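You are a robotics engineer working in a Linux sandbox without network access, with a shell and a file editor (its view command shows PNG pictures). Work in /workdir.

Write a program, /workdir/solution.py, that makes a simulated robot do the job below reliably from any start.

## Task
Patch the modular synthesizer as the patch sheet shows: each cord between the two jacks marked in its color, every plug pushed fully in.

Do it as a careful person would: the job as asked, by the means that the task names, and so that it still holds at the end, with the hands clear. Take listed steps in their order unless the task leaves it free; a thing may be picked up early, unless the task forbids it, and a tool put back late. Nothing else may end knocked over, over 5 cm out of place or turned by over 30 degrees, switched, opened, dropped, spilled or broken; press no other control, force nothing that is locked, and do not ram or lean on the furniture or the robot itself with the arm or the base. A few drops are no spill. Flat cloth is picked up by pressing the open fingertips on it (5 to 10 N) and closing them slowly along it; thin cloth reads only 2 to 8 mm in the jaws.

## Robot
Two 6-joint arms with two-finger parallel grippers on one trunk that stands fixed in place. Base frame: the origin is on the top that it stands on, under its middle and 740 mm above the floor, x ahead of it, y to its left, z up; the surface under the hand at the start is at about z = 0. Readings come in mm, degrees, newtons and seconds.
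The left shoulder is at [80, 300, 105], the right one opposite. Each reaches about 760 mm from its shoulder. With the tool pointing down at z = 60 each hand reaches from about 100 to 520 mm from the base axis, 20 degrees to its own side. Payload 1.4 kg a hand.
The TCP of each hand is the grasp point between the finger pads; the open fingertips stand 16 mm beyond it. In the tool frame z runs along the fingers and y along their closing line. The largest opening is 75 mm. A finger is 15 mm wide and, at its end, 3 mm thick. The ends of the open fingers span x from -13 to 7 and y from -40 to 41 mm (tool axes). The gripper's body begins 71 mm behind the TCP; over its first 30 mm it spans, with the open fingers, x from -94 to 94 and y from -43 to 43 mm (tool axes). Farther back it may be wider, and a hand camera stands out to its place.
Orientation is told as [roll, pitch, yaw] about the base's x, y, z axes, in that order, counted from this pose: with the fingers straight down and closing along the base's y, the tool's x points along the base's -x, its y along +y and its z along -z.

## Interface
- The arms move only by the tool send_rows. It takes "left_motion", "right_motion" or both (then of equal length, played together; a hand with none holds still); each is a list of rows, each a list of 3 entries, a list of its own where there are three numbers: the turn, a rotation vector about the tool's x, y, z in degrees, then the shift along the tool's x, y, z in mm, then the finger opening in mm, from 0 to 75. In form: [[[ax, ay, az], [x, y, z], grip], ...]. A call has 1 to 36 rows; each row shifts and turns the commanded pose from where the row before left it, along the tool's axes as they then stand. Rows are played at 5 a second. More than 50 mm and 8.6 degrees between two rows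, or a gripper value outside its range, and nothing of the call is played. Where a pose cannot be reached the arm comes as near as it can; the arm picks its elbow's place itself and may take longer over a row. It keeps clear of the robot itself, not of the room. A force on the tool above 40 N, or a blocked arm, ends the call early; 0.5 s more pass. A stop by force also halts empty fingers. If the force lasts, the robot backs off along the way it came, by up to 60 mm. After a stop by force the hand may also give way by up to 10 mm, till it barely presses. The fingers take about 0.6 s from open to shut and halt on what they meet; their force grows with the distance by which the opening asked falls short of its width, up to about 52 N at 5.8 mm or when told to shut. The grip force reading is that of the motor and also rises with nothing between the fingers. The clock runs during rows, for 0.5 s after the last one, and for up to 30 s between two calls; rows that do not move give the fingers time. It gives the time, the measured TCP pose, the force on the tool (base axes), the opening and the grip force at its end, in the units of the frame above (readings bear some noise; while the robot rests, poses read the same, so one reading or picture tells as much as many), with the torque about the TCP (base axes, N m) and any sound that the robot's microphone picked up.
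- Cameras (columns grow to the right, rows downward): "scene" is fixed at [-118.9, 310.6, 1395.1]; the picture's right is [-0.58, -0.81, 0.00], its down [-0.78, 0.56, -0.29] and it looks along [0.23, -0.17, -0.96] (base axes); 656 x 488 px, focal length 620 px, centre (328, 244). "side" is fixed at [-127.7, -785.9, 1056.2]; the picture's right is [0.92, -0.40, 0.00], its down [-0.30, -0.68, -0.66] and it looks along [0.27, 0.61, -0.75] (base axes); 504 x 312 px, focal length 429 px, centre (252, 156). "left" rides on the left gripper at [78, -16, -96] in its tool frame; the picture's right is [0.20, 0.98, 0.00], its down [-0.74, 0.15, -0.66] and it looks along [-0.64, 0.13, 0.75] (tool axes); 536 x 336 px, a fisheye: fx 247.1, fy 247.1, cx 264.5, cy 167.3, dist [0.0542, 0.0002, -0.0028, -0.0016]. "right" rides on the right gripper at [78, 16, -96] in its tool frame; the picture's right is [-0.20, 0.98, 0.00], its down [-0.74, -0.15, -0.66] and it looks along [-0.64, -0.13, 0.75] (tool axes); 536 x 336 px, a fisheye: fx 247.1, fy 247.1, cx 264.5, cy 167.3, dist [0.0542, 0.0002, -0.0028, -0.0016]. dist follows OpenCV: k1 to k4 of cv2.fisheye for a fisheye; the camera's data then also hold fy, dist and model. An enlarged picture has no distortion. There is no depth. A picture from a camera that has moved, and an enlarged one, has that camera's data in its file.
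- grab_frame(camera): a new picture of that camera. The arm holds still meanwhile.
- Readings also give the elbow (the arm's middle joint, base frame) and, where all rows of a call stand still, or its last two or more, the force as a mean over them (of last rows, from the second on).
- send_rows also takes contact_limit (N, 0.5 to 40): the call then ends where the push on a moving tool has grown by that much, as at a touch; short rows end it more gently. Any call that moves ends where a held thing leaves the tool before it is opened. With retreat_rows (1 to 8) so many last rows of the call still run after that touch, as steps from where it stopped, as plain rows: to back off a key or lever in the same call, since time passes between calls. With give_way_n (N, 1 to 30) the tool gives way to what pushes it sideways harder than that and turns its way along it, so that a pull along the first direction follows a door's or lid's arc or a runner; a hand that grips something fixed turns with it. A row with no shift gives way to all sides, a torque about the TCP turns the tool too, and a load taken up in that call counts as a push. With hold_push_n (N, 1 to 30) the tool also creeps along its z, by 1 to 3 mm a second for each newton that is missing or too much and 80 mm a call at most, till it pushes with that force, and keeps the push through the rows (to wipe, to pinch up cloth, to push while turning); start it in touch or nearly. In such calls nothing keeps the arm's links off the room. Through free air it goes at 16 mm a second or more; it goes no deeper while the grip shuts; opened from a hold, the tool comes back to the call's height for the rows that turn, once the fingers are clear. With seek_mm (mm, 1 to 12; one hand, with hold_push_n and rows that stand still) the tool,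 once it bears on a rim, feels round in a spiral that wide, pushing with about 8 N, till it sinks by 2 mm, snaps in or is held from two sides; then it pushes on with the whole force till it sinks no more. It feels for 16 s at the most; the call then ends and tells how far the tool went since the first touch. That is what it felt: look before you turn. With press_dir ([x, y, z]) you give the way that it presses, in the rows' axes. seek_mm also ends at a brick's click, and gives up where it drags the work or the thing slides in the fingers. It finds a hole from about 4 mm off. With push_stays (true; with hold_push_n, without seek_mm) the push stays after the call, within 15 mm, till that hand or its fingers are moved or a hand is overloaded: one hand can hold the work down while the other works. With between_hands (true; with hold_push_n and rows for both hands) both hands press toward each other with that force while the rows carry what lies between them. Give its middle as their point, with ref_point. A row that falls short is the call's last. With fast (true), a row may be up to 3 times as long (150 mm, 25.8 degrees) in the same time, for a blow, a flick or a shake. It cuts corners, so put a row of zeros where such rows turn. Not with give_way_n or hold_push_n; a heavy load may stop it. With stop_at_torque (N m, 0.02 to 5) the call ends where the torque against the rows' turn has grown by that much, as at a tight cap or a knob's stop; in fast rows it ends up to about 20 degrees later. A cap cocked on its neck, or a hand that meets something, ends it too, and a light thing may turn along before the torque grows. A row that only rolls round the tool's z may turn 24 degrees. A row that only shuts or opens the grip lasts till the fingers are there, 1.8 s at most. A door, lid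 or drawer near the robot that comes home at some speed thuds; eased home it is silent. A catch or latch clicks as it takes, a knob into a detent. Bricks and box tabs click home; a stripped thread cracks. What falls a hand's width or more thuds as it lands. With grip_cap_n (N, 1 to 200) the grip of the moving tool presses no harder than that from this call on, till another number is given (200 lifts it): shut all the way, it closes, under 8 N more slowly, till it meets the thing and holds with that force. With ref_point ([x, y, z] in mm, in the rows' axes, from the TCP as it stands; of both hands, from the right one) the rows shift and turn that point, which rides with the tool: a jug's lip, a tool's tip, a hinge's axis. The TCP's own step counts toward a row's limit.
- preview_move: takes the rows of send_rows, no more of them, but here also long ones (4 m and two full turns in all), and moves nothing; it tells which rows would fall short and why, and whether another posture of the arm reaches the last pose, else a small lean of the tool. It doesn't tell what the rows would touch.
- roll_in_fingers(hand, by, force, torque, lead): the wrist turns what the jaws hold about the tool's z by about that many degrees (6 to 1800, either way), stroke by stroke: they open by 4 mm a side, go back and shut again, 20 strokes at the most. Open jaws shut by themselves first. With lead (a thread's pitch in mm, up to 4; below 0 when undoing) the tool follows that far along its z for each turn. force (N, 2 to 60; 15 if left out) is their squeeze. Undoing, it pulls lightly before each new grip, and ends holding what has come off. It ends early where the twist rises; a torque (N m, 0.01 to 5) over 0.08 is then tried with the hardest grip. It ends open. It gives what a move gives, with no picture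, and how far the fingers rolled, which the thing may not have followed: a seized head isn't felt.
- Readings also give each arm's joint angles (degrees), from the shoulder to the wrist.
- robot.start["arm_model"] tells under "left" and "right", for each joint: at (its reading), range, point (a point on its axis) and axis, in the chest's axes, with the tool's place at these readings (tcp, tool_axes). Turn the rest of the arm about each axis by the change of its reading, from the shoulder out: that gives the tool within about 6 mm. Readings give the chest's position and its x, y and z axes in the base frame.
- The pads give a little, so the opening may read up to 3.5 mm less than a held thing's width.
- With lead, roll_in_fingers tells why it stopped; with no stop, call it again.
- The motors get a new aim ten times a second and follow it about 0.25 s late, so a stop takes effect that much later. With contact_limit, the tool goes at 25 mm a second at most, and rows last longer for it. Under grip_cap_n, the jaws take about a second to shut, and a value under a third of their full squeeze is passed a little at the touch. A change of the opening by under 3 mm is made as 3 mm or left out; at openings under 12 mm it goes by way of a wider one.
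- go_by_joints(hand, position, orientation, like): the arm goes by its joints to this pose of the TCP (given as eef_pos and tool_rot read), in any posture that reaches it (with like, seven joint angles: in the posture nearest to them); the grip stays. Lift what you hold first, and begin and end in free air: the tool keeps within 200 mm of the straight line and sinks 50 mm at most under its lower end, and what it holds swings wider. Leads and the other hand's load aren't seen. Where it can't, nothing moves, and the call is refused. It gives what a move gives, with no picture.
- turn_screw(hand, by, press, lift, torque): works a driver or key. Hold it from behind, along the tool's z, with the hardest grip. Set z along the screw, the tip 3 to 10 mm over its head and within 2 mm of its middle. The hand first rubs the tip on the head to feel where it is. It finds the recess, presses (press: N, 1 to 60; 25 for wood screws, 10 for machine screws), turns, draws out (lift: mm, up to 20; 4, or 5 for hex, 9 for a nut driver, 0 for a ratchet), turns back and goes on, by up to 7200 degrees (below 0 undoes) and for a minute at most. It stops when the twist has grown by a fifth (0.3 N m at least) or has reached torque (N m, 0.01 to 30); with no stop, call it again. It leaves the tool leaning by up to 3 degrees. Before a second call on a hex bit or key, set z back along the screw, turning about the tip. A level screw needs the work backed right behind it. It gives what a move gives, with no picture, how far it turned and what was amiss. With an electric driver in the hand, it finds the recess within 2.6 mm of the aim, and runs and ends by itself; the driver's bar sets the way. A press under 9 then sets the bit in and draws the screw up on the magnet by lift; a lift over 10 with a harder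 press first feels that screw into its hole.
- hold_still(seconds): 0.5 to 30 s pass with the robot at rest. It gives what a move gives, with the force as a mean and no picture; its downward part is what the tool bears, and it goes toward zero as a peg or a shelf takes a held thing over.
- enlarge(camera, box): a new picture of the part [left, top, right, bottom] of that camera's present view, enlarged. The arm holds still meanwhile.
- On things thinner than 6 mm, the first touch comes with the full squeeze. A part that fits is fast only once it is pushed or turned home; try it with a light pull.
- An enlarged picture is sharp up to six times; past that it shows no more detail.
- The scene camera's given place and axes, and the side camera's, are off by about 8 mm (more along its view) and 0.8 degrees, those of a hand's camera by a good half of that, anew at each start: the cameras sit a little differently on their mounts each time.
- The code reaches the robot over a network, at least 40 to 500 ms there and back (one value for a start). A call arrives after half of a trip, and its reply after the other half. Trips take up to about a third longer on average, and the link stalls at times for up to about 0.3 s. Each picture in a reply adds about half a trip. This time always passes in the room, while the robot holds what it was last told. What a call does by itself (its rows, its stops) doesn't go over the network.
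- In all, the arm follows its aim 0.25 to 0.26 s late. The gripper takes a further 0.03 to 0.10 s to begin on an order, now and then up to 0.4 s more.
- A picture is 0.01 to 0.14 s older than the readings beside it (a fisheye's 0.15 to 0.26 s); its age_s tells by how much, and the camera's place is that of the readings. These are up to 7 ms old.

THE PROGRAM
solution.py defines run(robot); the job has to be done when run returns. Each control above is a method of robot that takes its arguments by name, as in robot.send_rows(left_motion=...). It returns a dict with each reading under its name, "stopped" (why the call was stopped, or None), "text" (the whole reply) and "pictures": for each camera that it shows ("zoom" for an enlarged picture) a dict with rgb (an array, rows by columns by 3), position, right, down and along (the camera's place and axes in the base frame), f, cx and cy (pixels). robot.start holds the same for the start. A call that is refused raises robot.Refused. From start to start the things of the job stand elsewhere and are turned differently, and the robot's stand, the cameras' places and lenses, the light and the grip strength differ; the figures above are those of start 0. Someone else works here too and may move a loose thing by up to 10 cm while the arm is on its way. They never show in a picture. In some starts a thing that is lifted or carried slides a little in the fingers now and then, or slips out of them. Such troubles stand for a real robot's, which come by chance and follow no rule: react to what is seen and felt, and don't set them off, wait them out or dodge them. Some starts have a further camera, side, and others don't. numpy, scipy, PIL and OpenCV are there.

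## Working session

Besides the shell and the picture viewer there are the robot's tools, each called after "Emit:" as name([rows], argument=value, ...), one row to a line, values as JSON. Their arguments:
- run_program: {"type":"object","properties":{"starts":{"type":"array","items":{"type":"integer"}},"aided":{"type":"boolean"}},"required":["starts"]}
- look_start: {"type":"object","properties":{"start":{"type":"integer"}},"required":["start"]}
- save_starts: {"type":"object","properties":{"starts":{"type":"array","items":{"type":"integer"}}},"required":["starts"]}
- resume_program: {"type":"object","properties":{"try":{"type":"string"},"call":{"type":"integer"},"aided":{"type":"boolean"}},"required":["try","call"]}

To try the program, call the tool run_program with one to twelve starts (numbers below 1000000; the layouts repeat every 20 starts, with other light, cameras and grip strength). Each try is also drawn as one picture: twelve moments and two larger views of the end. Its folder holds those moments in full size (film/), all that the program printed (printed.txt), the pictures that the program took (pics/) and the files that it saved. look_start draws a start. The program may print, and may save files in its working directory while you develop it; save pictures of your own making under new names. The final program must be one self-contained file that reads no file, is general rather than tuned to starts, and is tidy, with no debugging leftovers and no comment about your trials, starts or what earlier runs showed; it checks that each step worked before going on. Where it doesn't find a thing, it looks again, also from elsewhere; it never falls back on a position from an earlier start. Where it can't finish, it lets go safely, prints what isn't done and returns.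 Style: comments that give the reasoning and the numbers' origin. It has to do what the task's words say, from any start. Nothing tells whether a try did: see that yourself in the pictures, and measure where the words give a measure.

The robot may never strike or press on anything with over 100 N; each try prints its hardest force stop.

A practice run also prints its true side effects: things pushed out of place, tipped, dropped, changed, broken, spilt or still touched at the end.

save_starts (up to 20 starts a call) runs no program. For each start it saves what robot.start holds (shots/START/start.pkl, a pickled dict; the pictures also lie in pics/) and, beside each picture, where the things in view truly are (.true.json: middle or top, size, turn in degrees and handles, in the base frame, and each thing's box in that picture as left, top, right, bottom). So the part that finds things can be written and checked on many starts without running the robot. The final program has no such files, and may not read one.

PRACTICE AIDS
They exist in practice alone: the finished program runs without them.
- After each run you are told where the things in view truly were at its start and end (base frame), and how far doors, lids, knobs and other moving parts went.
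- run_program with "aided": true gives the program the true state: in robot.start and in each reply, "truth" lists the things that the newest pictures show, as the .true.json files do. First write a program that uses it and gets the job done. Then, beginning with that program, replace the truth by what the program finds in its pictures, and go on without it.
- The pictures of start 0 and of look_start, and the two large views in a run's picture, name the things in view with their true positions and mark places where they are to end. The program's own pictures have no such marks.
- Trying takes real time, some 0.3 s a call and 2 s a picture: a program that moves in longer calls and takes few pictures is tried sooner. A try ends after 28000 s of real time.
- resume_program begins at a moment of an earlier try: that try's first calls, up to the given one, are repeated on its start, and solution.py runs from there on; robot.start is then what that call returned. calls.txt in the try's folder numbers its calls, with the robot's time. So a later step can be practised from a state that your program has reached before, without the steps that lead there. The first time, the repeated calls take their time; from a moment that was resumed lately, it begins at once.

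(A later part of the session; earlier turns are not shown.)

```bash
cd /workdir && cat m/f_plan.py dbg.py build.sh ed.py lg.sh
```

```text
# --------------------------------------------------------------------------------- the planning

PINCH = np.array([-3.0, 0, 9])  # where in the tool the pads hold a barrel that lies on the mat
HOLD = 47.0  # and how far from its tip; a little short of the middle, as it creeps outward later
DEEP_PINCH = np.array([-3.0, 0, 6])  # where they can hold one that stands in a jack
UPRIGHT = 67.0  # the angle from the tool's x to a plug that has been swung upright
SWING_LEAN = 90 - UPRIGHT  # so the tool leans this much while it holds a plug vertical
PARKED = np.array([-105.0, 10, 80, 75, 90, 0])  # outward, out of the fixed camera's way
SLACK = 315.0  # of a cord's 370 mm, what is left to span while one end is carried over the case
HELD_LEVEL, HELD_UPRIGHT = (Plug('', PINCH, heading(0, angle)) for angle in (22, UPRIGHT))
FINGER_SHAPE = [  # z in the tool, the two edges' x, thickness
    (16, -6, 5, 3), (4, -17, 7, 5), (-10, -30, 9, 7), (-28, -50, 10, 13), (-46, -94, 10, 19)]


def tool_axes(azimuth, lean, roll=0.0):
    """The tool with its x (camera side) toward the azimuth, the fingers leaning that way."""
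    x, z = heading(azimuth, lean), heading(azimuth, lean - 90)
    return turn(roll * heading(azimuth)) @ np.stack([x, np.cross(z, x), z], 1)


def angle_in_fingers(held):
    return np.degrees(np.arctan2(held.way[2], held.way[0]))


def gripper_points(hand, opening):
    """Points all over the gripper in the tool's frame: 8 on the fingertips first, 8 on the camera last."""
    levels = np.concatenate([np.linspace(a, b, 3)[:2] for a, b in zip(FINGER_SHAPE, FINGER_SHAPE[1:])]
                            + [FINGER_SHAPE[-1:]])
    fingers = [[x, side * (opening / 2 + thick), z] for z, back, front, thick in levels
               for x in np.linspace(back, front, 4 if z > -10 else 7) for side in (-1, 1)]
    body = list(itertools.product(np.linspace(-96, 10, 7), (-43, 0, 43), (-65, -100)))
    camera = hand.mount_p + [13, 0, -15] + 12 * np.array(list(itertools.product((-1, 1), repeat=3)))
    return np.vstack([fingers, body, camera])


def shortfall(value, wanted):
    return max(wanted - value, 0.0)


def cord_needed(plug, point):
    """To span from a plug to a point, as seen from above."""
    return norm((plug.at(PLUG_END) - point)[:2])


@dataclass
class Choice:
    """One way to do a step: the poses that have to be reached, the first being the working one."""
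    cost: float
    poses: list
    opening: float = 2 * BARREL_RADIUS
    aside: np.ndarray = None  # how far the hand stands off the plug's middle to clear a wall
    push_at: np.ndarray = None  # a point of the tool that pushes down in the second pose


def cost_of(choice):
    return np.inf if choice is None else choice.cost


class Planner:
    """Chooses how a hand takes, swings, inserts or lays down a plug among the things there are."""

    def __init__(self, panel, hands, sheet):
        self.panel, self.hands, self.sheet = panel, hands, sheet
        self.standing = {}  # jack: the plug in it, home or not
        self.loose, self.views = [], []

    def lying(self, colour):
        return [plug for plug in self.loose if plug.colour == colour]

    def floor_under(self, points):
        on = self.panel.local(points)
        on_mat = to_box(on[..., :2], [MAT_FRONT, -MAT_HALF_WIDTH], [MAT_BACK, MAT_HALF_WIDTH]) < 0
        return MAT_TOP * on_mat

    def clearance(self, points, but=None):
        """The least distance of points from the synthesizer, the sheet and the standing plugs."""
        gaps = [self.panel.distance(points)]
        gaps += [to_segment(points, *plug.at([0, PLUG_END])) - BARREL_RADIUS
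                 for jack, plug in self.standing.items() if jack != but]
        along, up = unit(self.sheet[0] - self.sheet[7]), unit(self.sheet[8] - self.sheet[0])
        on_sheet = (points - self.sheet[:8].mean(0)) @ np.array([along, up, np.cross(along, up)]).T
        gaps.append(to_box(on_sheet, [-220, -130, -5], [220, 210, 5]))
        return np.min(gaps)

    def own_clearance(self, hand, q, opening):
        """The gripper's distance from its own upper arm, the arms' feet and the mast."""
        p, R, joints, _ = hand.chain.forward(q)
        points = p + gripper_points(hand, opening) @ R.T
        gaps = [to_segment(points, joints[1], joints[2]) - 35,
                to_segment(points, 0 * UP, 900 * UP) - 40]
        for foot in (other.chain.points[0] * [1, 1, 0] for other in self.hands):
            gaps.append(to_segment(points, foot, foot + 105 * UP) - 50)
        return np.min(gaps)

    def cheapest(self, hand, choices):
        """The best choice within reach.

        It costs to be near a joint's end or the robot itself, or stretched out, where the arm's
        errors are least known.
        """
        best = None
        for choice in sorted(choices, key=lambda c: c.cost):
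            if best and choice.cost >= best.cost:
                break
            try:
                joints = [hand.joints_for(*pose, 3) for pose in choice.poses]
            except Unreachable:
                continue
            choice.cost += shortfall(min(map(hand.room, joints)), 10)
            choice.cost += 0.3 * shortfall(joints[0][2], 60)
            if choice.push_at is not None:  # the command for a push lies far beyond the pose
                joints.append(hand.pushing(joints[1], choice.push_at, -28 * UP))
            gaps = [self.own_clearance(hand, q, choice.opening) for q in joints]
            choice.cost += 0.5 * shortfall(min(gaps), 45)
            if min(gaps) > 5 and choice.cost < cost_of(best):
                # The elbow is folded 3 degrees more, as friction's lead may do.
                tightest = joints[np.argmin(gaps)] + [0, 0, 3, 0, 0, 0]
                if min(gaps) > 55 or not hand.meets_itself(tightest):
                    best = choice
        return best

    def viewpoints(self, hand):
        """Joints from which the hand camera sees much of the panel, each unlike those before."""
        foot, found = hand.chain.points[0], []
        for x, y, twist, lean in itertools.product((0, 35, 70), range(-140, 141, 35),
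                                                   (-50, -25, 0, 25, 50), (0, -12, -24)):
            p = self.panel.world([x, y, 95])
            R = tool_axes(180 + 0.7 * azimuth_of(p - foot) + twist, lean)
            eye, marks = hand.eye_at(p, R), self.panel.world(Panel.MARKS)
            count = (eye.sees(marks, 35) & (norm(marks - eye.p) < 290)).sum()
            try:
                q = hand.joints_for(p, R, 10)
            except Unreachable:
                continue
            if count >= 18 and q[2] > 45 and self.own_clearance(hand, q, 30) > 55:
                found.append((count, q))
        left, chosen = [q for _, q in sorted(found, key=lambda pair: -pair[0])], []
        while left and len(chosen) < 10:
            chosen.append(left.pop(0))
            # The last joint's errors turn the camera only a little, so its spread counts less.
            left.sort(key=lambda q: -norm((q - chosen) * [1, 1, 1, 1, 1, 0.4]).min())
        return chosen

    def _grip_at(self, hand, plug, R, opening, others):
        """The choice of having the pads on this plug's barrel; None if they hit something.

        Beside a wall the hand stands off the middle, so that one finger slides down the wall and
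        wedges the plug away from it.
        """
        p = plug.at(HOLD) - R @ PINCH
        shape = gripper_points(hand, opening)
        points = p + shape @ R.T
        on_panel = self.panel.beside(plug.middle) < 0
        floor = PANEL_TOP + 1 if on_panel else self.floor_under(plug.middle)
        floor = min(floor, plug.middle[2] - BARREL_RADIUS + 1)  # if both are seen too low
        lift = max(floor - points[:8, 2].min(), 0)
        if lift > 5 or points[shape[:, 2] < -40, 2].min() + lift < floor + 12:
            return None
        p, points = p + lift * UP, points + lift * UP
        away = unit(R[:, 1] * [1, 1, 0])
        away *= np.sign(np.diff(self.panel.distance(plug.middle + np.outer([-1, 1], away))))
        for aside in (0,) if on_panel else (0, 3, 6, 9):
            gap = self.clearance(points[points[:, 2] > floor + 6 * on_panel - 1] + aside * away)
            if gap > (0 if on_panel or aside == 9 else 3):
                break
        else:
            return None
        nudge = min([to_segment(points, *other.at([0, PLUG_END])).min() for other in others
                     if norm(other.middle - plug.middle) > 10], default=99) - BARREL_RADIUS
        cost = (2 * shortfall(gap, 10) + 3 * aside + shortfall(nudge, 4) + 2 * max(lift - 1.5, 0)
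                + (28 - opening) / 2)
        p = p + aside * away
        return Choice(cost, [(p, R), (p + 25 * UP, R)], opening, aside * away)

    def grasp(self, hand, plug, backward=False):
        """How to take a plug: camera side toward its tip, or toward its cord if backward.

        The more the fingers lean toward the tip, the less the plug has to be swung. Beside a wall
        the hand is set askew, so that its body clears; the closing pads turn the plug into line.
        """
        steep = abs(plug.way[2]) > 0.9  # then it can be taken from any side
        liked = -SWING_LEAN if steep else 0 if backward else 24
        skews = range(0, 360, 20) if steep else (0, -15, 15)
        rolls = (0,) if steep or self.panel.distance(plug.middle) > 60 else (0, -10, 10, -20, 20, -30, 30)
        choices = []
        for skew, lean, roll, opening in itertools.product(
                skews, (24, 16, 8, 0, -12, -24), rolls, (28, 22)):
            way = turn(skew * UP) @ plug.way
            R = tool_axes(azimuth_of(way) + 180 * backward, lean, roll)
            R = turn(np.degrees(np.cross(R[:, 1], -way * (R[:, 1] @ way)))) @ R
            choice = self._grip_at(hand, plug, R, opening, self.loose)
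            if choice and (steep or opening - 14 > 0.6 * abs(skew)):
                choice.cost += 0.4 * abs(lean - liked) + 0.25 * abs(roll) + 2 * (skew != 0)
                choices.append(choice)
        return self.cheapest(hand, choices)

    def swing(self, hand, held, other_end):
        """Where to swing a plug upright: poses along the arc, then one clear of the wall.

        The tip goes down behind the back wall and stays there while the hand comes up over it.
        A plug that meets the wall too flat would jam there, so the tool leans more at first.
        """
        angle, reach, choices = angle_in_fingers(held), norm((held.at(0) - PINCH)[::2]), []
        for y, slant, lean in itertools.product(range(-168, 169, 21), (0, -10, 10, -20, 20),
                                                (SWING_LEAN, 30, 37)):
            azimuth = azimuth_of(-self.panel.R[:, 0]) + slant
            tip, R = self.panel.world([BACK_WALL + 2, y, -25]), tool_axes(azimuth, -lean)
            first, poses = (tip - R @ held.at(0), R), []
            dip = np.degrees(np.arcsin(unit(R @ (PINCH - held.at(0)))[2]))
            # The tip should slide up the wall early, where friction then helps it turn, and down
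            # at the end, which presses the plug deeper between the pads. The plug also creeps
            # back in them by about 5 mm, so the arc goes on past the vertical.
            for t, rise in ((0.3, 2), (0.62, 1), (1, -1)):
                R = tool_axes(azimuth, -lean + t * (lean - SWING_LEAN))
                pinch = tip + rise * UP - reach * heading(azimuth, -dip - t * (96 - dip))
                poses.append((pinch - R @ PINCH, R))
            points = first[0] + gripper_points(hand, 14) @ first[1].T
            # Cords arch about 50 mm over their plugs, and the camera should stay out of them.
            arches = [norm(points[-8:].mean(0) - self.panel.world(JACKS[jack] + [25, 0, 70]))
                      for jack in self.standing]
            cost = (0.15 * abs(slant) + 0.1 * shortfall(min(arches, default=99), 90)
                    + 0.1 * shortfall(200, norm((tip - other_end)[:2]))
                    + 0.6 * shortfall(angle + lean, 52) + 0.05 * lean)
            if self.clearance(points) > 6:
                clear = poses[-1][0] - 16 * heading(azimuth) + 4 * UP, R
                choices.append(Choice(cost, [first, *poses, clear]))
        return self.cheapest(hand, choices)

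    def insertion(self, hand, held, jack, opening=26, liked=0):
        """How to hold a plug vertical over a jack: poses with the tip at its mouth, in and over."""
        hole, choices = self.panel.world(JACKS[jack]), []
        for slant in range(-90, 91, 10):
            R = tool_axes(azimuth_of(-self.panel.R[:, 0]) + slant, angle_in_fingers(held) - 90)
            R = turn(np.degrees(np.cross(R @ held.way, -UP))) @ R
            poses = [(hole + height * UP - R @ held.at(0), R) for height in (0, -COLLAR, 18)]
            gap = self.clearance(poses[1][0] + gripper_points(hand, opening) @ R.T, jack)
            if gap > 1:
                choices.append(Choice(0.08 * abs(slant - liked) + shortfall(gap, 8), poses,
                                      push_at=held.at(0)))
        return self.cheapest(hand, choices)

    def laying(self, hand, held, spot):
        """How to lay a held plug down as the spot shows, as nearly level as the tool allows."""
        angle = angle_in_fingers(held)
        backward = abs(angle) > 90
        lean = np.clip(wrapped(angle + 180 * backward), -25, 20)
        choices = []
        for ease, roll in itertools.product((0, 10), (0, -8, 8, -18, 18)):
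            R = tool_axes(azimuth_of(spot.way) + 180 * backward, lean - ease, roll)
            droop = max(-(R @ held.way)[2] * MIDDLE + SHAFT_RADIUS - BARREL_RADIUS, 0)
            place = Plug(spot.colour, spot.middle + droop * UP, spot.way)
            choice = self._grip_at(hand, place, R, 26, [])
            if choice:
                choice.cost += 0.2 * abs(roll) + 0.3 * ease
                choices.append(choice)
        return self.cheapest(hand, choices)

    def spots(self, plug, end):
        """(cost, plug) for free places on the mat that the cord reaches from its other end."""
        places = [(x, side * y) for x in (10, 60, 110, 160) for y in range(240, 420, 20)
                  for side in (-1, 1)] + [(x, y) for x in (190, 205) for y in range(-240, 241, 30)]
        others = [other for other in self.loose if norm(other.middle - plug.middle) > 1]
        cords = [np.max([tint_of(view, c) for c in COLOURS if c != plug.colour], 0)
                 for view in self.views]
        found = []
        for (x, y), slant in itertools.product(places, range(-120, 121, 20)):
            spot = Plug(plug.colour, self.panel.world([x, y, MAT_TOP + BARREL_RADIUS - PANEL_TOP]),
                        self.panel.R @ heading(180 + slant))
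            line = spot.at(np.arange(0, PLUG_END + 25, 3))
            gap = min([to_segment(line, *other.at([0, PLUG_END])).min() for other in others],
                      default=99)
            if gap < 27 or self.panel.beside(line).min() < 10 or \
                    self.panel.local(line[:25])[:, 0].max() > MAT_BACK - 22:
                continue
            covered = max(((view.sample(image, line[None]) > 0.15) & view.sees(line)).sum()
                          for view, image in zip(self.views, cords))
            # A twist in its cord rolls a plug sideways by up to 25 mm.
            rolled = line[:25] + np.multiply.outer([-25, 25], np.cross(UP, spot.way))[:, None]
            span = cord_needed(spot, end)
            found.append((0.05 * span + 0.5 * shortfall(SLACK - 55, span) + 0.03 * abs(slant)
                          + 4 * covered + shortfall(self.panel.beside(rolled).min(), 28), spot))
        return sorted(found, key=lambda pair: pair[0])

    def lookout(self, hand, point, slant=0, lean=0):
        """How to hold the camera so that it sees a point, clear of the fingers and the case.

        It is turned aside by about slant, and looks down 20 degrees less steeply than the fingers.
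        """
        choices = []
        for aside, tip in itertools.product(range(-90, 91, 30), (10, 0, -15, -30)):
            R = self.panel.R @ tool_axes(180 + aside, tip)
            eye = point - 270 * R @ heading(180, 70)
            hidden = shortfall(self.panel.distance(np.linspace(point, eye, 40)).min(), 7)
            p = eye - R @ hand.mount_p
            if self.clearance(p + gripper_points(hand, 30) @ R.T) > 55:
                choices.append(Choice(3 * hidden + 0.1 * abs(aside - slant) + 0.3 * abs(tip - lean),
                                      [(p, R)]))
        return self.cheapest(hand, choices)

# ---------------- development only
import pickle,time,os,functools,traceback
np.set_printoptions(precision=1,suppress=True,linewidth=200)
LOGF=open('log.txt','w'); J={}; T0=time.time()
def log(*a):
    j=J.get('job'); t=max(h.reply['time'] for h in j.hands) if j else 0
    print('%4.0f'%t,*a,file=LOGF,flush=True)
def fp(p,loc=True):
    pan=J['job'].panel; m=pan.local(p.middle) if loc else p.middle; w=p.way@pan.R if loc else p.way
    if not loc: return '%s %.0f,%.0f a%.0f s%.2f'%(m.round().astype(int)[::2],m[1],wrapped(azimuth_of(w)),angle_in_fingers(p),p.score)
    return '%s%s az%.0f r%.0f'%(p.colour[0],m.round().astype(int),azimuth_of(w)%360,np.degrees(np.arcsin(w[2])))
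N=[0]
def save(tag,im):
    N[0]+=1; cv2.imwrite('d%03d_%s.jpg'%(N[0],tag),im[...,::-1],[1,85]); return N[0]
def draw(v,ps):
    im=v.rgb.copy()
    for p in ps:
        for u in v.pixel(outline_points(v,p.middle[None],p.way[None])[0])[0]: cv2.circle(im,tuple(int(x*16) for x in np.clip(u,-99,999)),24 if len(ps)==1 else 10,(255,0,255),-1,cv2.LINE_AA,4)
    return im
def wrap(cls,name,pre=None,post=None):
    f=getattr(cls,name) if cls else globals()[name]
    def g(*a,**k):
        if pre: pre(*a,**k)
        r=f(*a,**k)
        if post: post(r,*a,**k)
        return r
    setattr(cls,name,g) if cls else globals().__setitem__(name,g)
def az(h): return '%.0f'%(azimuth_of(h.pose()[1][:,0]@J['job'].panel.R)%360)
def hs(h): return '%s p%s f%s w%.1f'%(h.side[0],J['job'].panel.local(h.pose()[0]),h.force,h.width)
def keep(tag,**k):
    def plain(o):
        if isinstance(o,View): return dict(cls='View',**{a:(cv2.imencode('.jpg',b[...,::-1],[1,97])[1] if a=='rgb' else b) for a,b in o.__dict__.items() if a!='maps'})
        if isinstance(o,Plug): return dict(cls='Plug',**o.__dict__)
        if isinstance(o,Panel): return dict(cls='Panel',o=o.o,R=o.R)
        if isinstance(o,dict): return {a:plain(b) for a,b in o.items()}
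        if isinstance(o,(list,tuple)): return [plain(b) for b in o]
        return o
    pickle.dump(plain(k),open('k%03d_%s.pkl'%(N[0],tag),'wb'))
class Spy:
    def __init__(s,r): s.r=r; s.truth={}
    def __getattr__(s,n):
        f=getattr(s.r,n)
        if n not in('send_rows','enlarge','go_by_joints','preview_move'): return f
        def g(**k):
            r=f(**k); J[n]=J.get(n,0)+1
            if n=='send_rows' and (r['stopped'] or 'short' in r['text']): log('TEXT',[l for l in r['text'].split('\n') if 'short' in l or 'stop' in l])
            for x in re.findall('heard:(.*)',r['text']):
                if 'snap' not in x: log('   heard',x)
            if r.get('truth'): J.setdefault('truth',[]).append(r['truth']); J['truth']=J['truth'][-4:]
            return r
        return g
_init=Job.__init__
def _i(s,robot): _init(s,Spy(robot)); J['job']=s
Job.__init__=_i
wrap(Job,'calibrate',post=lambda r,s,h:h.side=='right' and log('cal',[len(h.sightings) for h in s.hands],s.panel.o))
def _sv(r,s):
    n=save('survey',np.vstack([np.hstack([draw(v,s.plan.loose) for v in s.plan.views[k:k+2]]) for k in(0,2)]))
    keep('survey',views=s.plan.views,panel=s.panel,truth=J.get('truth'),standing=s.plan.standing,loose=s.plan.loose)
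    c=s.next_colour(); log('SURVEY',n,'%d/%d'%(len(s.plan.loose),12-len(s.plan.standing)),*[fp(p)+' z%.0f'%p.score for p in s.plan.loose if p.colour==c],'real %.0f'%(time.time()-T0))
wrap(Job,'survey',post=_sv)
def _fit(r,views,guess,side,spread,widths,tries=600,**k):
    if tries>200 and norm(guess.middle)>60:
        n=save('fit',np.hstack([draw(v,[r]) for v in views])); keep('fit',views=views,guess=guess,fit=r)
        log('     fit',n,fp(r),'s%.2f'%r.score,[round(likeness(v,r)) for v in views])
wrap(None,'fit_plug',post=_fit)
def tilt(h,c):
    T=[t for t in (J.get('truth') or [[]])[-1] if t['name']==c+' patch plug' and norm(np.array(t['centre'])-h.pose()[0])<70]
    return 'T%s/%.0f'%([round(t.get('tilt',-1)) for t in T],np.degrees(np.arccos(-(h.pose()[1]@J['job'].held.way)[2])))
_mh=Job.measure_held
def measure_held(s,h,*a):
    g=copy.copy(s.held); J['views']=None
    try: return _mh(s,h,*a)
    finally:
        r=s.held; views=[J['lah']]; n=save('fit',np.hstack([draw(v,[r]) for v in views])); keep('held',views=views,guess=g,fit=r)
        log('     held',n,fp(r,False),'w%.1f'%h.width,'a%.0f'%angle_in_fingers(g),tilt(h,r.colour) if len(a[0])>1 else '')
Job.measure_held=measure_held
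wrap(Job,'look_at_held',post=lambda r,s,h:J.__setitem__('lah',r))
wrap(Job,'pick',pre=lambda s,h,p,b=False:log(' pick',h.side[0],'back' if b else ''),post=lambda r,s,h,p,b=False:log(' picked',hs(h)))
wrap(Job,'reach_standing',pre=lambda s,j,h=None:log(' reach',j))
wrap(Job,'pull_out',post=lambda r,s,h,j:log('   took',h.side[0],fp(s.held,False),'az',az(h),'w%.1f'%h.width))
def _ln(r,h,*poses,**k):
    if k.get('push') and abs(k['push'][1][2])<1e-6:
        p,R=poses[-1]; t=unit(k['push'][1]); norm(t)>.5 and log('  %.1f>%.0f'%(norm(k['push'][1]),J['job'].panel.local(h.pose()[0]+h.pose()[1]@PINCH)[0]-BACK_WALL))
wrap(Hand,'line',post=_ln)
wrap(Job,'enter',pre=lambda s,h,j:log(' enter',j),post=lambda r,s,h,j:log('   in az',az(h)))
_td=Job.touch_down
def td(h,p,R):
    r=_td(h,p,R); log('   t%.1f'%r); return r
Job.touch_down=staticmethod(td)
wrap(Job,'grip_standing',pre=lambda s,h,j,f:J.__setitem__('gs',1))
wrap(Hand,'command',post=lambda r,h,*a,**k:k.get('opening')==0 and k.get('rest')==7 and not 11<h.width<14.5 and log('   grip w=%.1f az'%h.width,az(h)))
_push=Job.push
def push(h,tip,*f):
    n=J.get('send_rows'); r=_push(h,tip,*f); p,R=h.pose(); log('   pushed',f[-1][-1],'n%d'%(J['send_rows']-n),'%.1f'%(PANEL_TOP-(p+R@tip)[2]),'snap' if r else ''); return r
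Job.push=staticmethod(push)
wrap(Job,'lay_down',pre=lambda s,h,p:log(' lay',h.side,fp(p)))
wrap(Job,'push_home',post=lambda r,s,h,j:log('   SEATED',j))
wrap(None,'drawn_back',post=lambda r,v,p:(log('   back',r,save('back',draw(v,[p]))),keep('back',views=[v],fit=p,r=r)))
def _si(r,s,view,c):
    if view.p[2]<900: log('  close',save('search',draw(view,[p for p in r if p.score>-6])),*[fp(p)+' z%.0f'%p.score for p in r if p.score>-6]); keep('search',views=[view],panel=s.panel,truth=J.get('truth'),colour=c)
wrap(Job,'sightings',post=_si)
wrap(Job,'forget',pre=lambda s,j:s.held is None and log('  GONE',j))
wrap(Job,'panel_has_moved',post=lambda r,s:r and log('  PANEL MOVED',s.panel.o))
Missed.__init__=lambda s,m:(Exception.__init__(s,m),log('   missed:',m))[0]
wrap(Hand,'take_bearings',post=lambda r,s,p:r or log('   no bearings'))
wrap(Hand,'settle',post=lambda r,s,p,R,w=0.7:w<=1 and log('   settle',s.pose()[0]-p))
wrap(Job,'inspect',pre=lambda s,j:log(' inspect',j))
wrap(Job,'draw_out',pre=lambda s,c:log(' DRAW OUT',c))
_print=print
def print(*a,**k):
    if 'file' in k: _print(*a,**k)
    else:
        s=J['job']; log('!!',*a,save('trouble',s.scene_at(s.panel.world([60,0,0]),230).rgb))
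def run(robot):
    try: s=Job(robot); VARIANT(s); s.work(); s.leave()
    except Exception: log('CRASH',traceback.format_exc().replace('\n',' // ')[-500:])
    s=J['job']; save('end',s.scene_at(s.panel.world([60,0,0]),200).rgb); log('END seated',len(s.seated),'previews',J.get('preview_move'),'real %.0f'%(time.time()-T0))
#!/bin/sh
cd /workdir
if [ "$1" = final ]; then cat m/*.py > solution.py; else cat m/*.py dbg.py var.py > solution.py; fi
python3 -c "compile(open('solution.py').read(),'s','exec')"
def _f(f): return '/workdir/m/'+f+'.py' if '.' not in f else f
def sub(f,a,b):
    s=open(_f(f)).read()
    if s.count(a)!=1: print('EDIT FAILED',f,s.count(a),a[:70]); return
    open(_f(f),'w').write(s.replace(a,b))
def between(f,a,z,b):
    s=open(_f(f)).read(); i=s.find(a); j=s.find(z,i+1) if z else len(s)
    if s.count(a)!=1 or j<0: print('EDIT FAILED',f,s.count(a),j,a[:70]); open('/workdir/failed.txt','a').write(b); return
    open(_f(f),'w').write(s[:i]+b+s[j:])
#!/bin/sh
# compact log: lg.sh RUN FROM TO [extra grep -v pattern]
awk -v a=${2:-0} -v b=${3:-99999} '$1>=a && $1<=b' /workdir/runs/$1/log.txt | grep -v "settle\|picked\|TEXT\|^ *[0-9]*  *fit\|[0-9]>-*[0-9]*$\|${4:-zzzz}" | sed -e 's/  */ /g; s/\[ /[/g; s/ real [0-9]*//; s/Trying again: //; s/ w1[23]\.[0-9]//; s/pushed 14 n[0-9]/e/; s/pushed 33.5 /P/; s/\. /  /g; s/\.\]/]/g; s/^ //; s/; the commanded.*//; s/the [a-z]* arm stopped (stopped//; s/ (the readings.*//; s/ -*[0-9],-*[0-9] a/ a/; s/ s0\.[12][0-9] a-*[0-9]*//; s/back -*0\.[0-9]* [0-9]*$/b0/; s/in az/az/; s/ r-*[0-9]* z/ z/g; s/ a6[67] s0.00//' | awk '{t=$1; $1=""; if($2=="SURVEY") {$2=""; printf "\n%s%s",t,$0} else printf "|%s",substr($0,2)} END{print ""}'
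```

```bash
cd /workdir && cat jj.py; sh lg.sh 026_start507 | sed 's/close [0-9]* [^|]*/close/g' | cut -c1-500 | tail -22; head -3 runs/026_start507/calls.txt
```

```text
import glob,json,re,sys,pickle,numpy as np
np.set_printoptions(precision=1,suppress=True,linewidth=200)
src=open('solution.py').read().split('# ---------------- development only')[0]; exec(src)
run,a,b=sys.argv[1],int(sys.argv[2]),int(sys.argv[3])
st=pickle.load(open(sorted(glob.glob('shots/*/start.pkl'))[0],'rb'))
class Rb:
    start=st; Refused=Exception
    def go_by_joints(s,**k): raise Exception()
H={s:Hand(Rb(),s) for s in('left','right')}
print(H['right'].chain.range.T)
for f in sorted(glob.glob('runs/%s/pics/*.json'%run),key=lambda f:int(re.findall(r'pics/(\d+)',f)[0])):
    n=int(re.findall(r'pics/(\d+)',f)[0]); side=f.split('_')[-1][:-5]
    if a<=n<=b and side in H:
        d=json.load(open(f)); h=H[side]; Rc=np.stack([d['right'],d['down'],d['along']],1); R=Rc@h.mount_R.T; p=np.array(d['position'])-R@h.mount_p
        R=Rotation.from_matrix(R).as_matrix(); q=h.chain.inverse(p,R)
        print(n,side,p,'z',R[:,2].round(2)*100,'q',q,'err',norm(h.chain.forward(q)[0]-p).round(1))
|cal [6, 6] [251.2 82.1 61 ]
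115  1 12/12 r[9 -304 -45] az177 z10 r[9 -344 -45] az178 z10|pick r|held 4 [-6 7] a27 s0.30 a31|held 5 [-6 7] a27 s0.34 a27|held 6 [-7 8] a68 s0.33 a27 T[1]/1|enter 6|back 1.25 7|t2.3|t8.1|e 16.8|az 181
244  8 11/11 r[78 -277 -45] az226 z10|pick r|held 11 [-5 9] a10 s0.31 a13|held 12 [-6 10] a9|held 13 [-12 16] a64 s0.33 a9 T[2]/4|enter 10|b0|t5.7|t1.6|t8.1|e 13.3|e 19.9|az 230|Pn3 30.3 snap|b0|SEATED 10|INJECTED SHIFT from [251.2 82.1 61 ]|PANEL MOVED [251.1 82.2 61 ]
419  16 10/10|reach 6|back 12.0 17|took l [-2 8] az 180|enter 0|b0|t0.7|t9.8|e 17.1|az 200|Pn4 29.7 snap|b0|SEATED 0
531  20 10/10 y[9 265 -45] az179 z9 y[9 224 -45] az178 z9|pick l|held 23 [-5 8] a31 s0.31 a32|held 24 [-5 9] a24 s0.33 a31|held 25 [-6 11] a66 T[1]/1|enter 1|b0|t1.4|t8.9|e 16.9|az 180|Pn5 30.1 snap|b0|SEATED 1
670  28 9/9 y[82 231 -45] az157 z7|pick l|held 31 [-12 6] a6 s0.10 w3.5 a7|!! the yellow plug was not taken as it should be 32
730  33 9/9 y[77 231 -45] az157 z6|pick l|held 36 [-10 13] a1 s0.33 w17.6 a-1|!! the yellow plug was not taken as it should be 37
790  38 9/9 y[74 227 -45] az157 z6|pick l|held 41 [-7 14] a10|held 42 [-8 16] a10|held 43 [-12 18] a57 T[8]/10|enter 12|b0|t2.7|t10.7|e 18.2|az 179|Pn3 30.0 snap|b0|SEATED 12
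934  46 8/8 g[9 345 -45] az178 z9 g[9 305 -45] az179 z9|pick l|held 49 [-5 8] a26|held 50 [-6 8] a26 s0.34 a26|held 51 [-9 13] a67 T[2]/0|enter 2|b0|t3.9|t9.9|e 17.1|az 180
1052  53 7/7 g[128 239 -45] az113 z9|pick l|held 56 [-6 9] a-14|held 57 [-6 10] a-14|!! in row 5 (left hand): the held thing left the tool
1152  59 7/7 g[180 -84 -45] az118 z8|pick r|held 62 [-7 8] a19 s0.34 a30|held 63 [-7 8] a17 s0.32 a19|held 64 [-10 11] a55 s0.32 a17 T[16]/13|enter 15|back -2.75 65|t2.1|t9.9|e 10.4|e 18.9|az 180|Pn6 24.8|back 4.75 66|!! the plug is not home in back jack 8 67
1323  68 6/6|reach 2|back 13.5 69|took l [-3 4] az 100|enter 4|no bearings|PANEL MOVED [215.4 45.7 61 ]|missed: the synthesizer has moved|held 70 [-4 7] a58 T[10]/15|enter 4|no bearings|PANEL MOVED [273.3 -18.7 61 ]|missed: the synthesizer has moved|held 71 [-4 7] -2,-13 a84 T[11]/12|enter 3|no bearings|PANEL MOVED [299.9 5.6 61 ]|missed: the synthesizer has moved|held 72 [-3 6] a66 T[9]/9|enter 3|no bearings|PANEL MOVED [296.4 -0.1 61 ]|missed: the synthesizer has moved|!! the green plug would 
1 1.0 s go_by_joints
2 2.1 s go_by_joints
3 8.8 s send_rows
```

```bash
cd /workdir && cat m/a_geom.py m/b_panel.py
```

```text
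"""Patch a modular synthesizer as its patch sheet shows.

The fixed camera finds the synthesizer, the sheet and the plugs. The arms' readings are off by
centimetres, so each hand first learns its own errors from pictures of the front panel. A plug is
picked off the mat with a light pinch, swung upright between the pads against the synthesizer's
back wall, measured in the hand camera, set into its jack and pushed until it snaps home.
A plug that is too far from its jack, or lies the wrong way round, is first laid down nearer.

Lengths are in mm, angles in degrees, forces in N. "The world" is the base frame as the fixed
camera sees it.
"""
import copy
import functools
import itertools
import re
from dataclasses import dataclass

import cv2
import numpy as np
from scipy.optimize import least_squares
from scipy.spatial.transform import Rotation

UP = np.array([0.0, 0.0, 1.0])
TOOL_DOWN = np.diag([-1.0, 1.0, -1.0])  # the tool's axes at orientation [0, 0, 0]


class Trouble(Exception):
    """A step did not work; the caller looks again and tries anew."""


class Unreachable(Trouble):
    """A pose lies outside the joints' range."""


# ---------------------------------------------------------------------------------- geometry

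def norm(v):
    return np.linalg.norm(v, axis=-1)


def unit(v):
    v = np.asarray(v, float)
    return v / (norm(v)[..., None] + 1e-12)


def turn(vector):
    """Rotation matrix of a rotation vector."""
    return cv2.Rodrigues(np.radians(np.asarray(vector, float)))[0]


def turn_vector(matrix):
    return Rotation.from_matrix(matrix).as_rotvec(degrees=True)


def heading(azimuth, rise=0.0):
    """Unit vectors from their azimuth and their angle above the horizontal."""
    a, r = np.broadcast_arrays(np.radians(azimuth), np.radians(rise))
    return np.stack([np.cos(a) * np.cos(r), np.sin(a) * np.cos(r), np.sin(r)], -1)


def azimuth_of(v):
    return np.degrees(np.arctan2(v[1], v[0]))


def wrapped(angle):
    return (angle + 180) % 360 - 180


def to_segment(points, a, b):
    """Distance of points from the segment a-b."""
    t = np.clip((points - a) @ (b - a) / ((b - a) @ (b - a) + 1e-9), 0, 1)
    return norm(points - a - t[..., None] * (b - a))


def to_box(points, low, high):
    """Distance of points from a box, negative inside."""
    d = np.maximum(np.subtract(low, points), points - high)
    return norm(np.maximum(d, 0)) + np.minimum(d.max(-1), 0)


def grid(x0, x1, y0, y1, z, per_mm):
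    """Points of a level rectangle, laid out like a picture from above: x up, y to the left."""
    x, y = np.meshgrid(x1 - np.arange((x1 - x0) * per_mm) / per_mm,
                       y1 - np.arange((y1 - y0) * per_mm) / per_mm, indexing='ij')
    return np.stack([x, y, np.full_like(x, z)], -1)


def fine_peak(score, row, column):
    """(column, row) of a peak to a fraction of a pixel, by a parabola through its neighbours."""
    def shift(left, middle, right):
        return 0.5 * (left - right) / min(left - 2 * middle + right, -1e-9)
    return np.array([column + shift(*score[row, column - 1:column + 2]),
                     row + shift(*score[row - 1:row + 2, column])])


class View:
    """A picture with the camera that took it; the columns of R are right, down and along."""

    def __init__(self, picture):
        self.rgb = picture['rgb']
        self.p = np.array(picture['position'], float)
        axes = np.stack([picture['right'], picture['down'], picture['along']], 1)
        self.R = Rotation.from_matrix(axes).as_matrix()
        self.f = picture['f']
        self.centre = np.array([picture['cx'], picture['cy']])
        self.fisheye = np.array(picture['dist']) if picture.get('model') == 'fisheye' else None
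        self.size = np.array(self.rgb.shape[1::-1])
        self.maps = {}  # what has been worked out from the picture

    def placed(self, p, R):
        view = copy.copy(self)
        view.p, view.R = p, R
        return view

    def moved(self, change):
        """The same picture with the camera shifted by change[:3] and turned by change[3:]."""
        return self.placed(self.p + change[:3], turn(change[3:6]) @ self.R)

    def _bent(self, angle):
        return angle * np.polyval(np.r_[self.fisheye[::-1], 1], angle * angle)

    def pixel(self, points):
        d = (np.asarray(points, float) - self.p) @ self.R
        if self.fisheye is None:
            return self.centre + self.f * d[..., :2] / np.maximum(d[..., 2:], 1e-3)
        r = norm(d[..., :2]) + 1e-9
        angle = np.minimum(np.arctan2(r, d[..., 2]), 1.6)
        return self.centre + self.f * d[..., :2] * (self._bent(angle) / r)[..., None]

    def ray(self, pixels):
        m = (np.asarray(pixels, float) - self.centre) / self.f
        if self.fisheye is None:
            return np.concatenate([m, np.ones_like(m[..., :1])], -1) @ self.R.T
        r, table = norm(m)[..., None] + 1e-9, np.linspace(0, 1.6, 400)
        angle = np.interp(r, self._bent(table), table)
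        return np.concatenate([m * np.sin(angle) / r, np.cos(angle)], -1) @ self.R.T

    def at_height(self, pixels, z):
        d = self.ray(pixels)
        return self.p + d * ((z - self.p[2]) / np.minimum(d[..., 2], -1e-3))[..., None]

    def sees(self, points, margin=0):
        uv = self.pixel(points)
        return ((uv > margin) & (uv < self.size - 1 - margin)).all(-1)

    def sample(self, image, points):
        """What an image of this view holds where the points (rows by columns by 3) appear."""
        uv = self.pixel(points).astype(np.float32)
        return cv2.remap(image, uv[..., 0], uv[..., 1], cv2.INTER_LINEAR)

    def box_round(self, point, radius, square):
        """A box for enlarge that shows so many mm to each side of the point, if it can."""
        half = np.full(2, self.f * radius / norm(point - self.p))
        if not square:
            half[0] *= self.size[0] / self.size[1]
        half = half * min(1, (self.size / 2 / half).min())
        middle = np.clip(self.pixel(point), half, self.size - half)
        return [int(v) for v in np.r_[middle - half, middle + half]]

    @property
    def whiteness(self):
        """The weakest colour channel: print and metal are bright in it, coloured cords dark."""
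        return self.rgb.min(2).astype(np.float32)


# ------------------------------------------------------------------------------ the synthesizer
# Measured in pictures. The panel's frame has its origin on the panel in the middle of the front
# row of jacks, x toward the back and y to the left.

MAT_TOP, PANEL_TOP = 9.0, 61.0
JACKS = np.array([[46.0 * row, 154.0 - 44 * column, 0.5] for row in (0, 1) for column in range(8)])
KNOBS = np.array([[102.0, 154.0 - 44 * column, 0] for column in range(8)])
KNOB_RADIUS, KNOB_HEIGHT = 11.0, 17.0
FRONT_WALL, BACK_WALL, HALF_WIDTH = -31.0, 139.0, 191.0  # the width with the wooden cheeks
MAT_FRONT, MAT_BACK, MAT_HALF_WIDTH = -75.0, 260.0, 455.0


def jack_name(jack):
    return f"{('front', 'back')[jack // 8]} jack {jack % 8 + 1}"


def rough_panel(view):
    """Origin and yaw of the dark panel amid its light mat, to a centimetre or two."""
    per_mm, best = 0.25, (-np.inf, None, None)
    shape = grid(FRONT_WALL - 36, BACK_WALL + 28, -220, 220, 0, per_mm)
    inside = to_box(shape, [FRONT_WALL - 6, -184, -1], [BACK_WALL, 184, 1]) < 0
    weights = (~inside / (~inside).sum() - inside / inside.sum()).astype(np.float32)
    ground = np.log(cv2.medianBlur(view.rgb.max(2), 11) + 10.0).astype(np.float32)  # without print
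    for yaw in range(-40, 41, 4):
        points = grid(40, 720, -700, 700, PANEL_TOP, per_mm) @ turn(yaw * UP).T
        image = np.where(view.sees(points), view.sample(ground, points), np.median(ground))
        _, top, _, (column, row) = cv2.minMaxLoc(cv2.matchTemplate(image, weights, cv2.TM_CCORR))
        if top > best[0]:
            best = top, points[row, column] - turn(yaw * UP) @ shape[0, 0], yaw
    return best[1:]


def nut_map(view, points, per_mm):
    """How much each of these points looks like the middle of a jack's bright nut."""
    n = int(9 * per_mm)
    r = np.hypot(*np.mgrid[-n:n + 1, -n:n + 1]) / per_mm
    ring = cv2.GaussianBlur(((r > 3.5) & (r < 6.6)).astype(np.float32), (0, 0), 0.8)
    image = cv2.copyMakeBorder(view.sample(view.whiteness, points), n, n, n, n,
                               cv2.BORDER_REPLICATE)
    return cv2.matchTemplate(image, ring, cv2.TM_CCOEFF_NORMED) * view.sees(points, 15)


class Panel:
    """Where the panel is, how it looks, and from that where any camera is that sees it."""

    PER_MM = 3.0
    # Patches with print in them: both halves of each jack's label, and each knob's label.
    MARKS = np.array([[x, y + side, 0] for x in (-15.5, 30.5) for y in JACKS[:8, 1]
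                      for side in (-8, 8)] + [[83, y, 0] for y in JACKS[:8, 1]])

    def __init__(self, views, origin, yaw):
        """From enlarged views of the fixed camera and a rough pose."""
        self.o, self.R = origin, turn(yaw * UP)
        nuts = self._nuts(views)

        def misfit(x):
            jacks = JACKS @ turn(x[8] * UP).T + [x[6], x[7], 0]
            errors = [views[k].moved(x).pixel(self.world(jacks[j])) - uv for k, j, uv in nuts]
            # The camera's own errors are about 8 mm and 0.8 degrees, mostly along its view.
            return np.r_[np.ravel(errors) / 0.3, x[:6] / [5, 5, 10, 0.5, 0.5, 0.5]]

        fit = least_squares(misfit, np.zeros(9), loss='soft_l1')
        if len({j for _, j, _ in nuts}) < 13 or np.median(np.abs(fit.fun)) > 3:
            raise Trouble('the jacks were not found')
        self.o, self.R = self.world([fit.x[6], fit.x[7], 0]), self.R @ turn(fit.x[8] * UP)
        self.camera_error = fit.x[:6]
        points = self.world(grid(-40, 145, -185, 185, 0, self.PER_MM))
        views = [view.moved(self.camera_error) for view in views]
        weights = [cv2.distanceTransform(view.sees(points, 2).astype(np.uint8), cv2.DIST_L2, 3)
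                   .clip(1e-6, 60) for view in views]
        self.texture = np.average([view.sample(view.whiteness, points) for view in views],
                                  0, weights).astype(np.float32)

    def _nuts(self, views):
        """(view, jack, pixel) for each nut seen, numbered by the grid that fits most of them."""
        points = grid(-70, 120, -230, 230, JACKS[0, 2], 2)
        seen = []
        for k, view in enumerate(views):
            score = nut_map(view, self.world(points), 2)
            peaks = (score == cv2.dilate(score, np.ones((31, 31)))) & (score > 0.5)
            for row, column in np.argwhere(peaks[1:-1, 1:-1]) + 1:
                seen.append((k, points[0, 0] - np.r_[fine_peak(score, row, column)[::-1], 0] / 2))
        if len(seen) < 13:
            raise Trouble('the jacks were not found')
        places = np.array([place for _, place in seen])
        grids = (place + (JACKS - jack) @ turn(yaw * UP).T for place in places for jack in JACKS
                 if norm(place - jack) < 65 for yaw in np.arange(-6, 7, 1.5))
        best = min(grids, key=lambda g: norm(places[:, None] - g).min(0).clip(0, 6).sum())
        return [(k, norm(best - place).argmin(), views[k].pixel(self.world(place)))
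                for k, place in seen if norm(best - place).min() < 6]

    def world(self, points):
        return np.asarray(points, float) @ self.R.T + self.o

    def local(self, points):
        return (np.asarray(points, float) - self.o) @ self.R

    def beside(self, points):
        """How far points lie outside the case's outline as seen from above."""
        return to_box(self.local(points)[..., :2], [FRONT_WALL, -HALF_WIDTH],
                      [BACK_WALL, HALF_WIDTH])

    def cheeks(self, points):
        """The distance of points from the wooden cheeks."""
        on = self.local(points)
        on[..., 1] = np.abs(on[..., 1])
        return to_box(on, [FRONT_WALL - 2, HALF_WIDTH - 14, -PANEL_TOP],
                      [BACK_WALL + 2, HALF_WIDTH, 4])

    def distance(self, points):
        """Of points from the case, its cheeks and its knobs."""
        on = self.local(points)
        case = to_box(on, [FRONT_WALL, -HALF_WIDTH, -PANEL_TOP], [BACK_WALL, HALF_WIDTH, 1])
        knobs = np.maximum(norm(on[..., None, :2] - KNOBS[:, :2]).min(-1) - KNOB_RADIUS,
                           on[..., 2] - KNOB_HEIGHT)
        return np.min([case, self.cheeks(points), knobs], 0)

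    def _drawn(self, view):
        """The panel as this camera should see it."""
        width, height = view.size
        pixels = np.stack(np.meshgrid(np.arange(2 * width), np.arange(2 * height)), -1) / 2 - 0.25
        on = self.local(view.at_height(pixels, self.o[2])).astype(np.float32)
        image = cv2.remap(self.texture, (185 - on[..., 1]) * self.PER_MM,
                          (145 - on[..., 0]) * self.PER_MM, cv2.INTER_LINEAR)
        image = cv2.resize(image, (int(width), int(height)), interpolation=cv2.INTER_AREA)
        return cv2.GaussianBlur(image, (0, 0), 0.6)

    def _matches(self, view, reach):
        """Marks and the pixels at which they are seen, sought within reach pixels."""
        drawn, image = self._drawn(view), view.whiteness
        if reach > 8:
            drawn, image = (cv2.GaussianBlur(i, (0, 0), 1.0) for i in (drawn, image))
        half = (8, 16) if reach > 20 else (6, 11)
        corners = np.array([[a * half[0], b * half[1], 0] for a in (-1, 1) for b in (-1, 1)])
        points, pixels = [], []
        for mark in self.MARKS:
            uv = view.pixel(self.world(mark + corners))
            if not view.sees(self.world(mark + corners), 1).all() or \
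                    cv2.contourArea(cv2.convexHull(uv.astype(np.float32))) < 90:
                continue
            (u0, v0), (u1, v1) = uv.min(0).astype(int), uv.max(0).astype(int) + 2
            left, top = max(u0 - reach, 0), max(v0 - reach, 0)
            score = cv2.matchTemplate(image[top:v1 + reach, left:u1 + reach],
                                      drawn[v0:v1, u0:u1], cv2.TM_CCOEFF_NORMED)
            _, best, _, (column, row) = cv2.minMaxLoc(score)
            if best > 0.6 and 0 < row < len(score) - 1 and 0 < column < len(score[0]) - 1:
                points.append(self.world(mark))
                pixels.append(view.pixel(points[-1]) + fine_peak(score, row, column)
                              + [left - u0, top - v0])
        return np.array(points), np.array(pixels)

    def locate(self, view, coarse):
        """The view with its camera where it truly was, or None; its maps count the marks found."""
        change, rng = np.zeros(6), np.random.default_rng(0)
        for reach in (70, 14, 4, 3)[0 if coarse else 1:]:
            points, pixels = self._matches(view.moved(change), reach)
            if len(points) < 6:
                return None

            def errors(x):
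                return view.moved(x).pixel(points) - pixels

            if reach > 8:
                # A wide search also finds wrong labels: keep the largest set that agrees.
                now = errors(change)
                slope = np.stack([errors(change + d) - now for d in np.eye(6)], -1)
                agreeing = []
                for _ in range(200):
                    k = rng.choice(len(points), 3, replace=False)
                    A = np.vstack([slope[k].reshape(6, 6), np.diag([.1, .1, .1, .4, .4, .4])])
                    step = np.linalg.lstsq(A, np.r_[now[k].ravel(), np.zeros(6)], rcond=None)[0]
                    agreeing.append(norm(now - slope @ step) < 2 + reach / 20)
                keep = max(agreeing, key=np.sum)
                points, pixels = points[keep], pixels[keep]
            change = least_squares(lambda x: np.r_[errors(x).ravel(), x[:3] / 30, x[3:] / 8],
                                   change, loss='soft_l1', f_scale=0.4).x
        # Marks along a single line would leave the camera free to swing round it.
        good = self.local(points[norm(errors(change)) < 0.6])
        view.maps['marks'] = len(good)
        return view.moved(change) if len(good) >= 8 and good[:, :2].std(0).min() > 12 else None

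    def follow(self, view):
        """Take up the place where the fixed camera sees the panel; returns how many marks agree."""
        found = self.locate(view, False) or self.locate(view, True)
        if found is None:
            return 0
        seen = view.at_height(found.pixel(self.world(JACKS)), self.o[2] + JACKS[0, 2])
        if norm(seen - self.world(JACKS)).max() > 2:
            self.R = turn((azimuth_of(seen[0] - seen[7]) - 90) * UP)
            self.o = seen.mean(0) - self.R @ JACKS.mean(0)
        return found.maps['marks']
```

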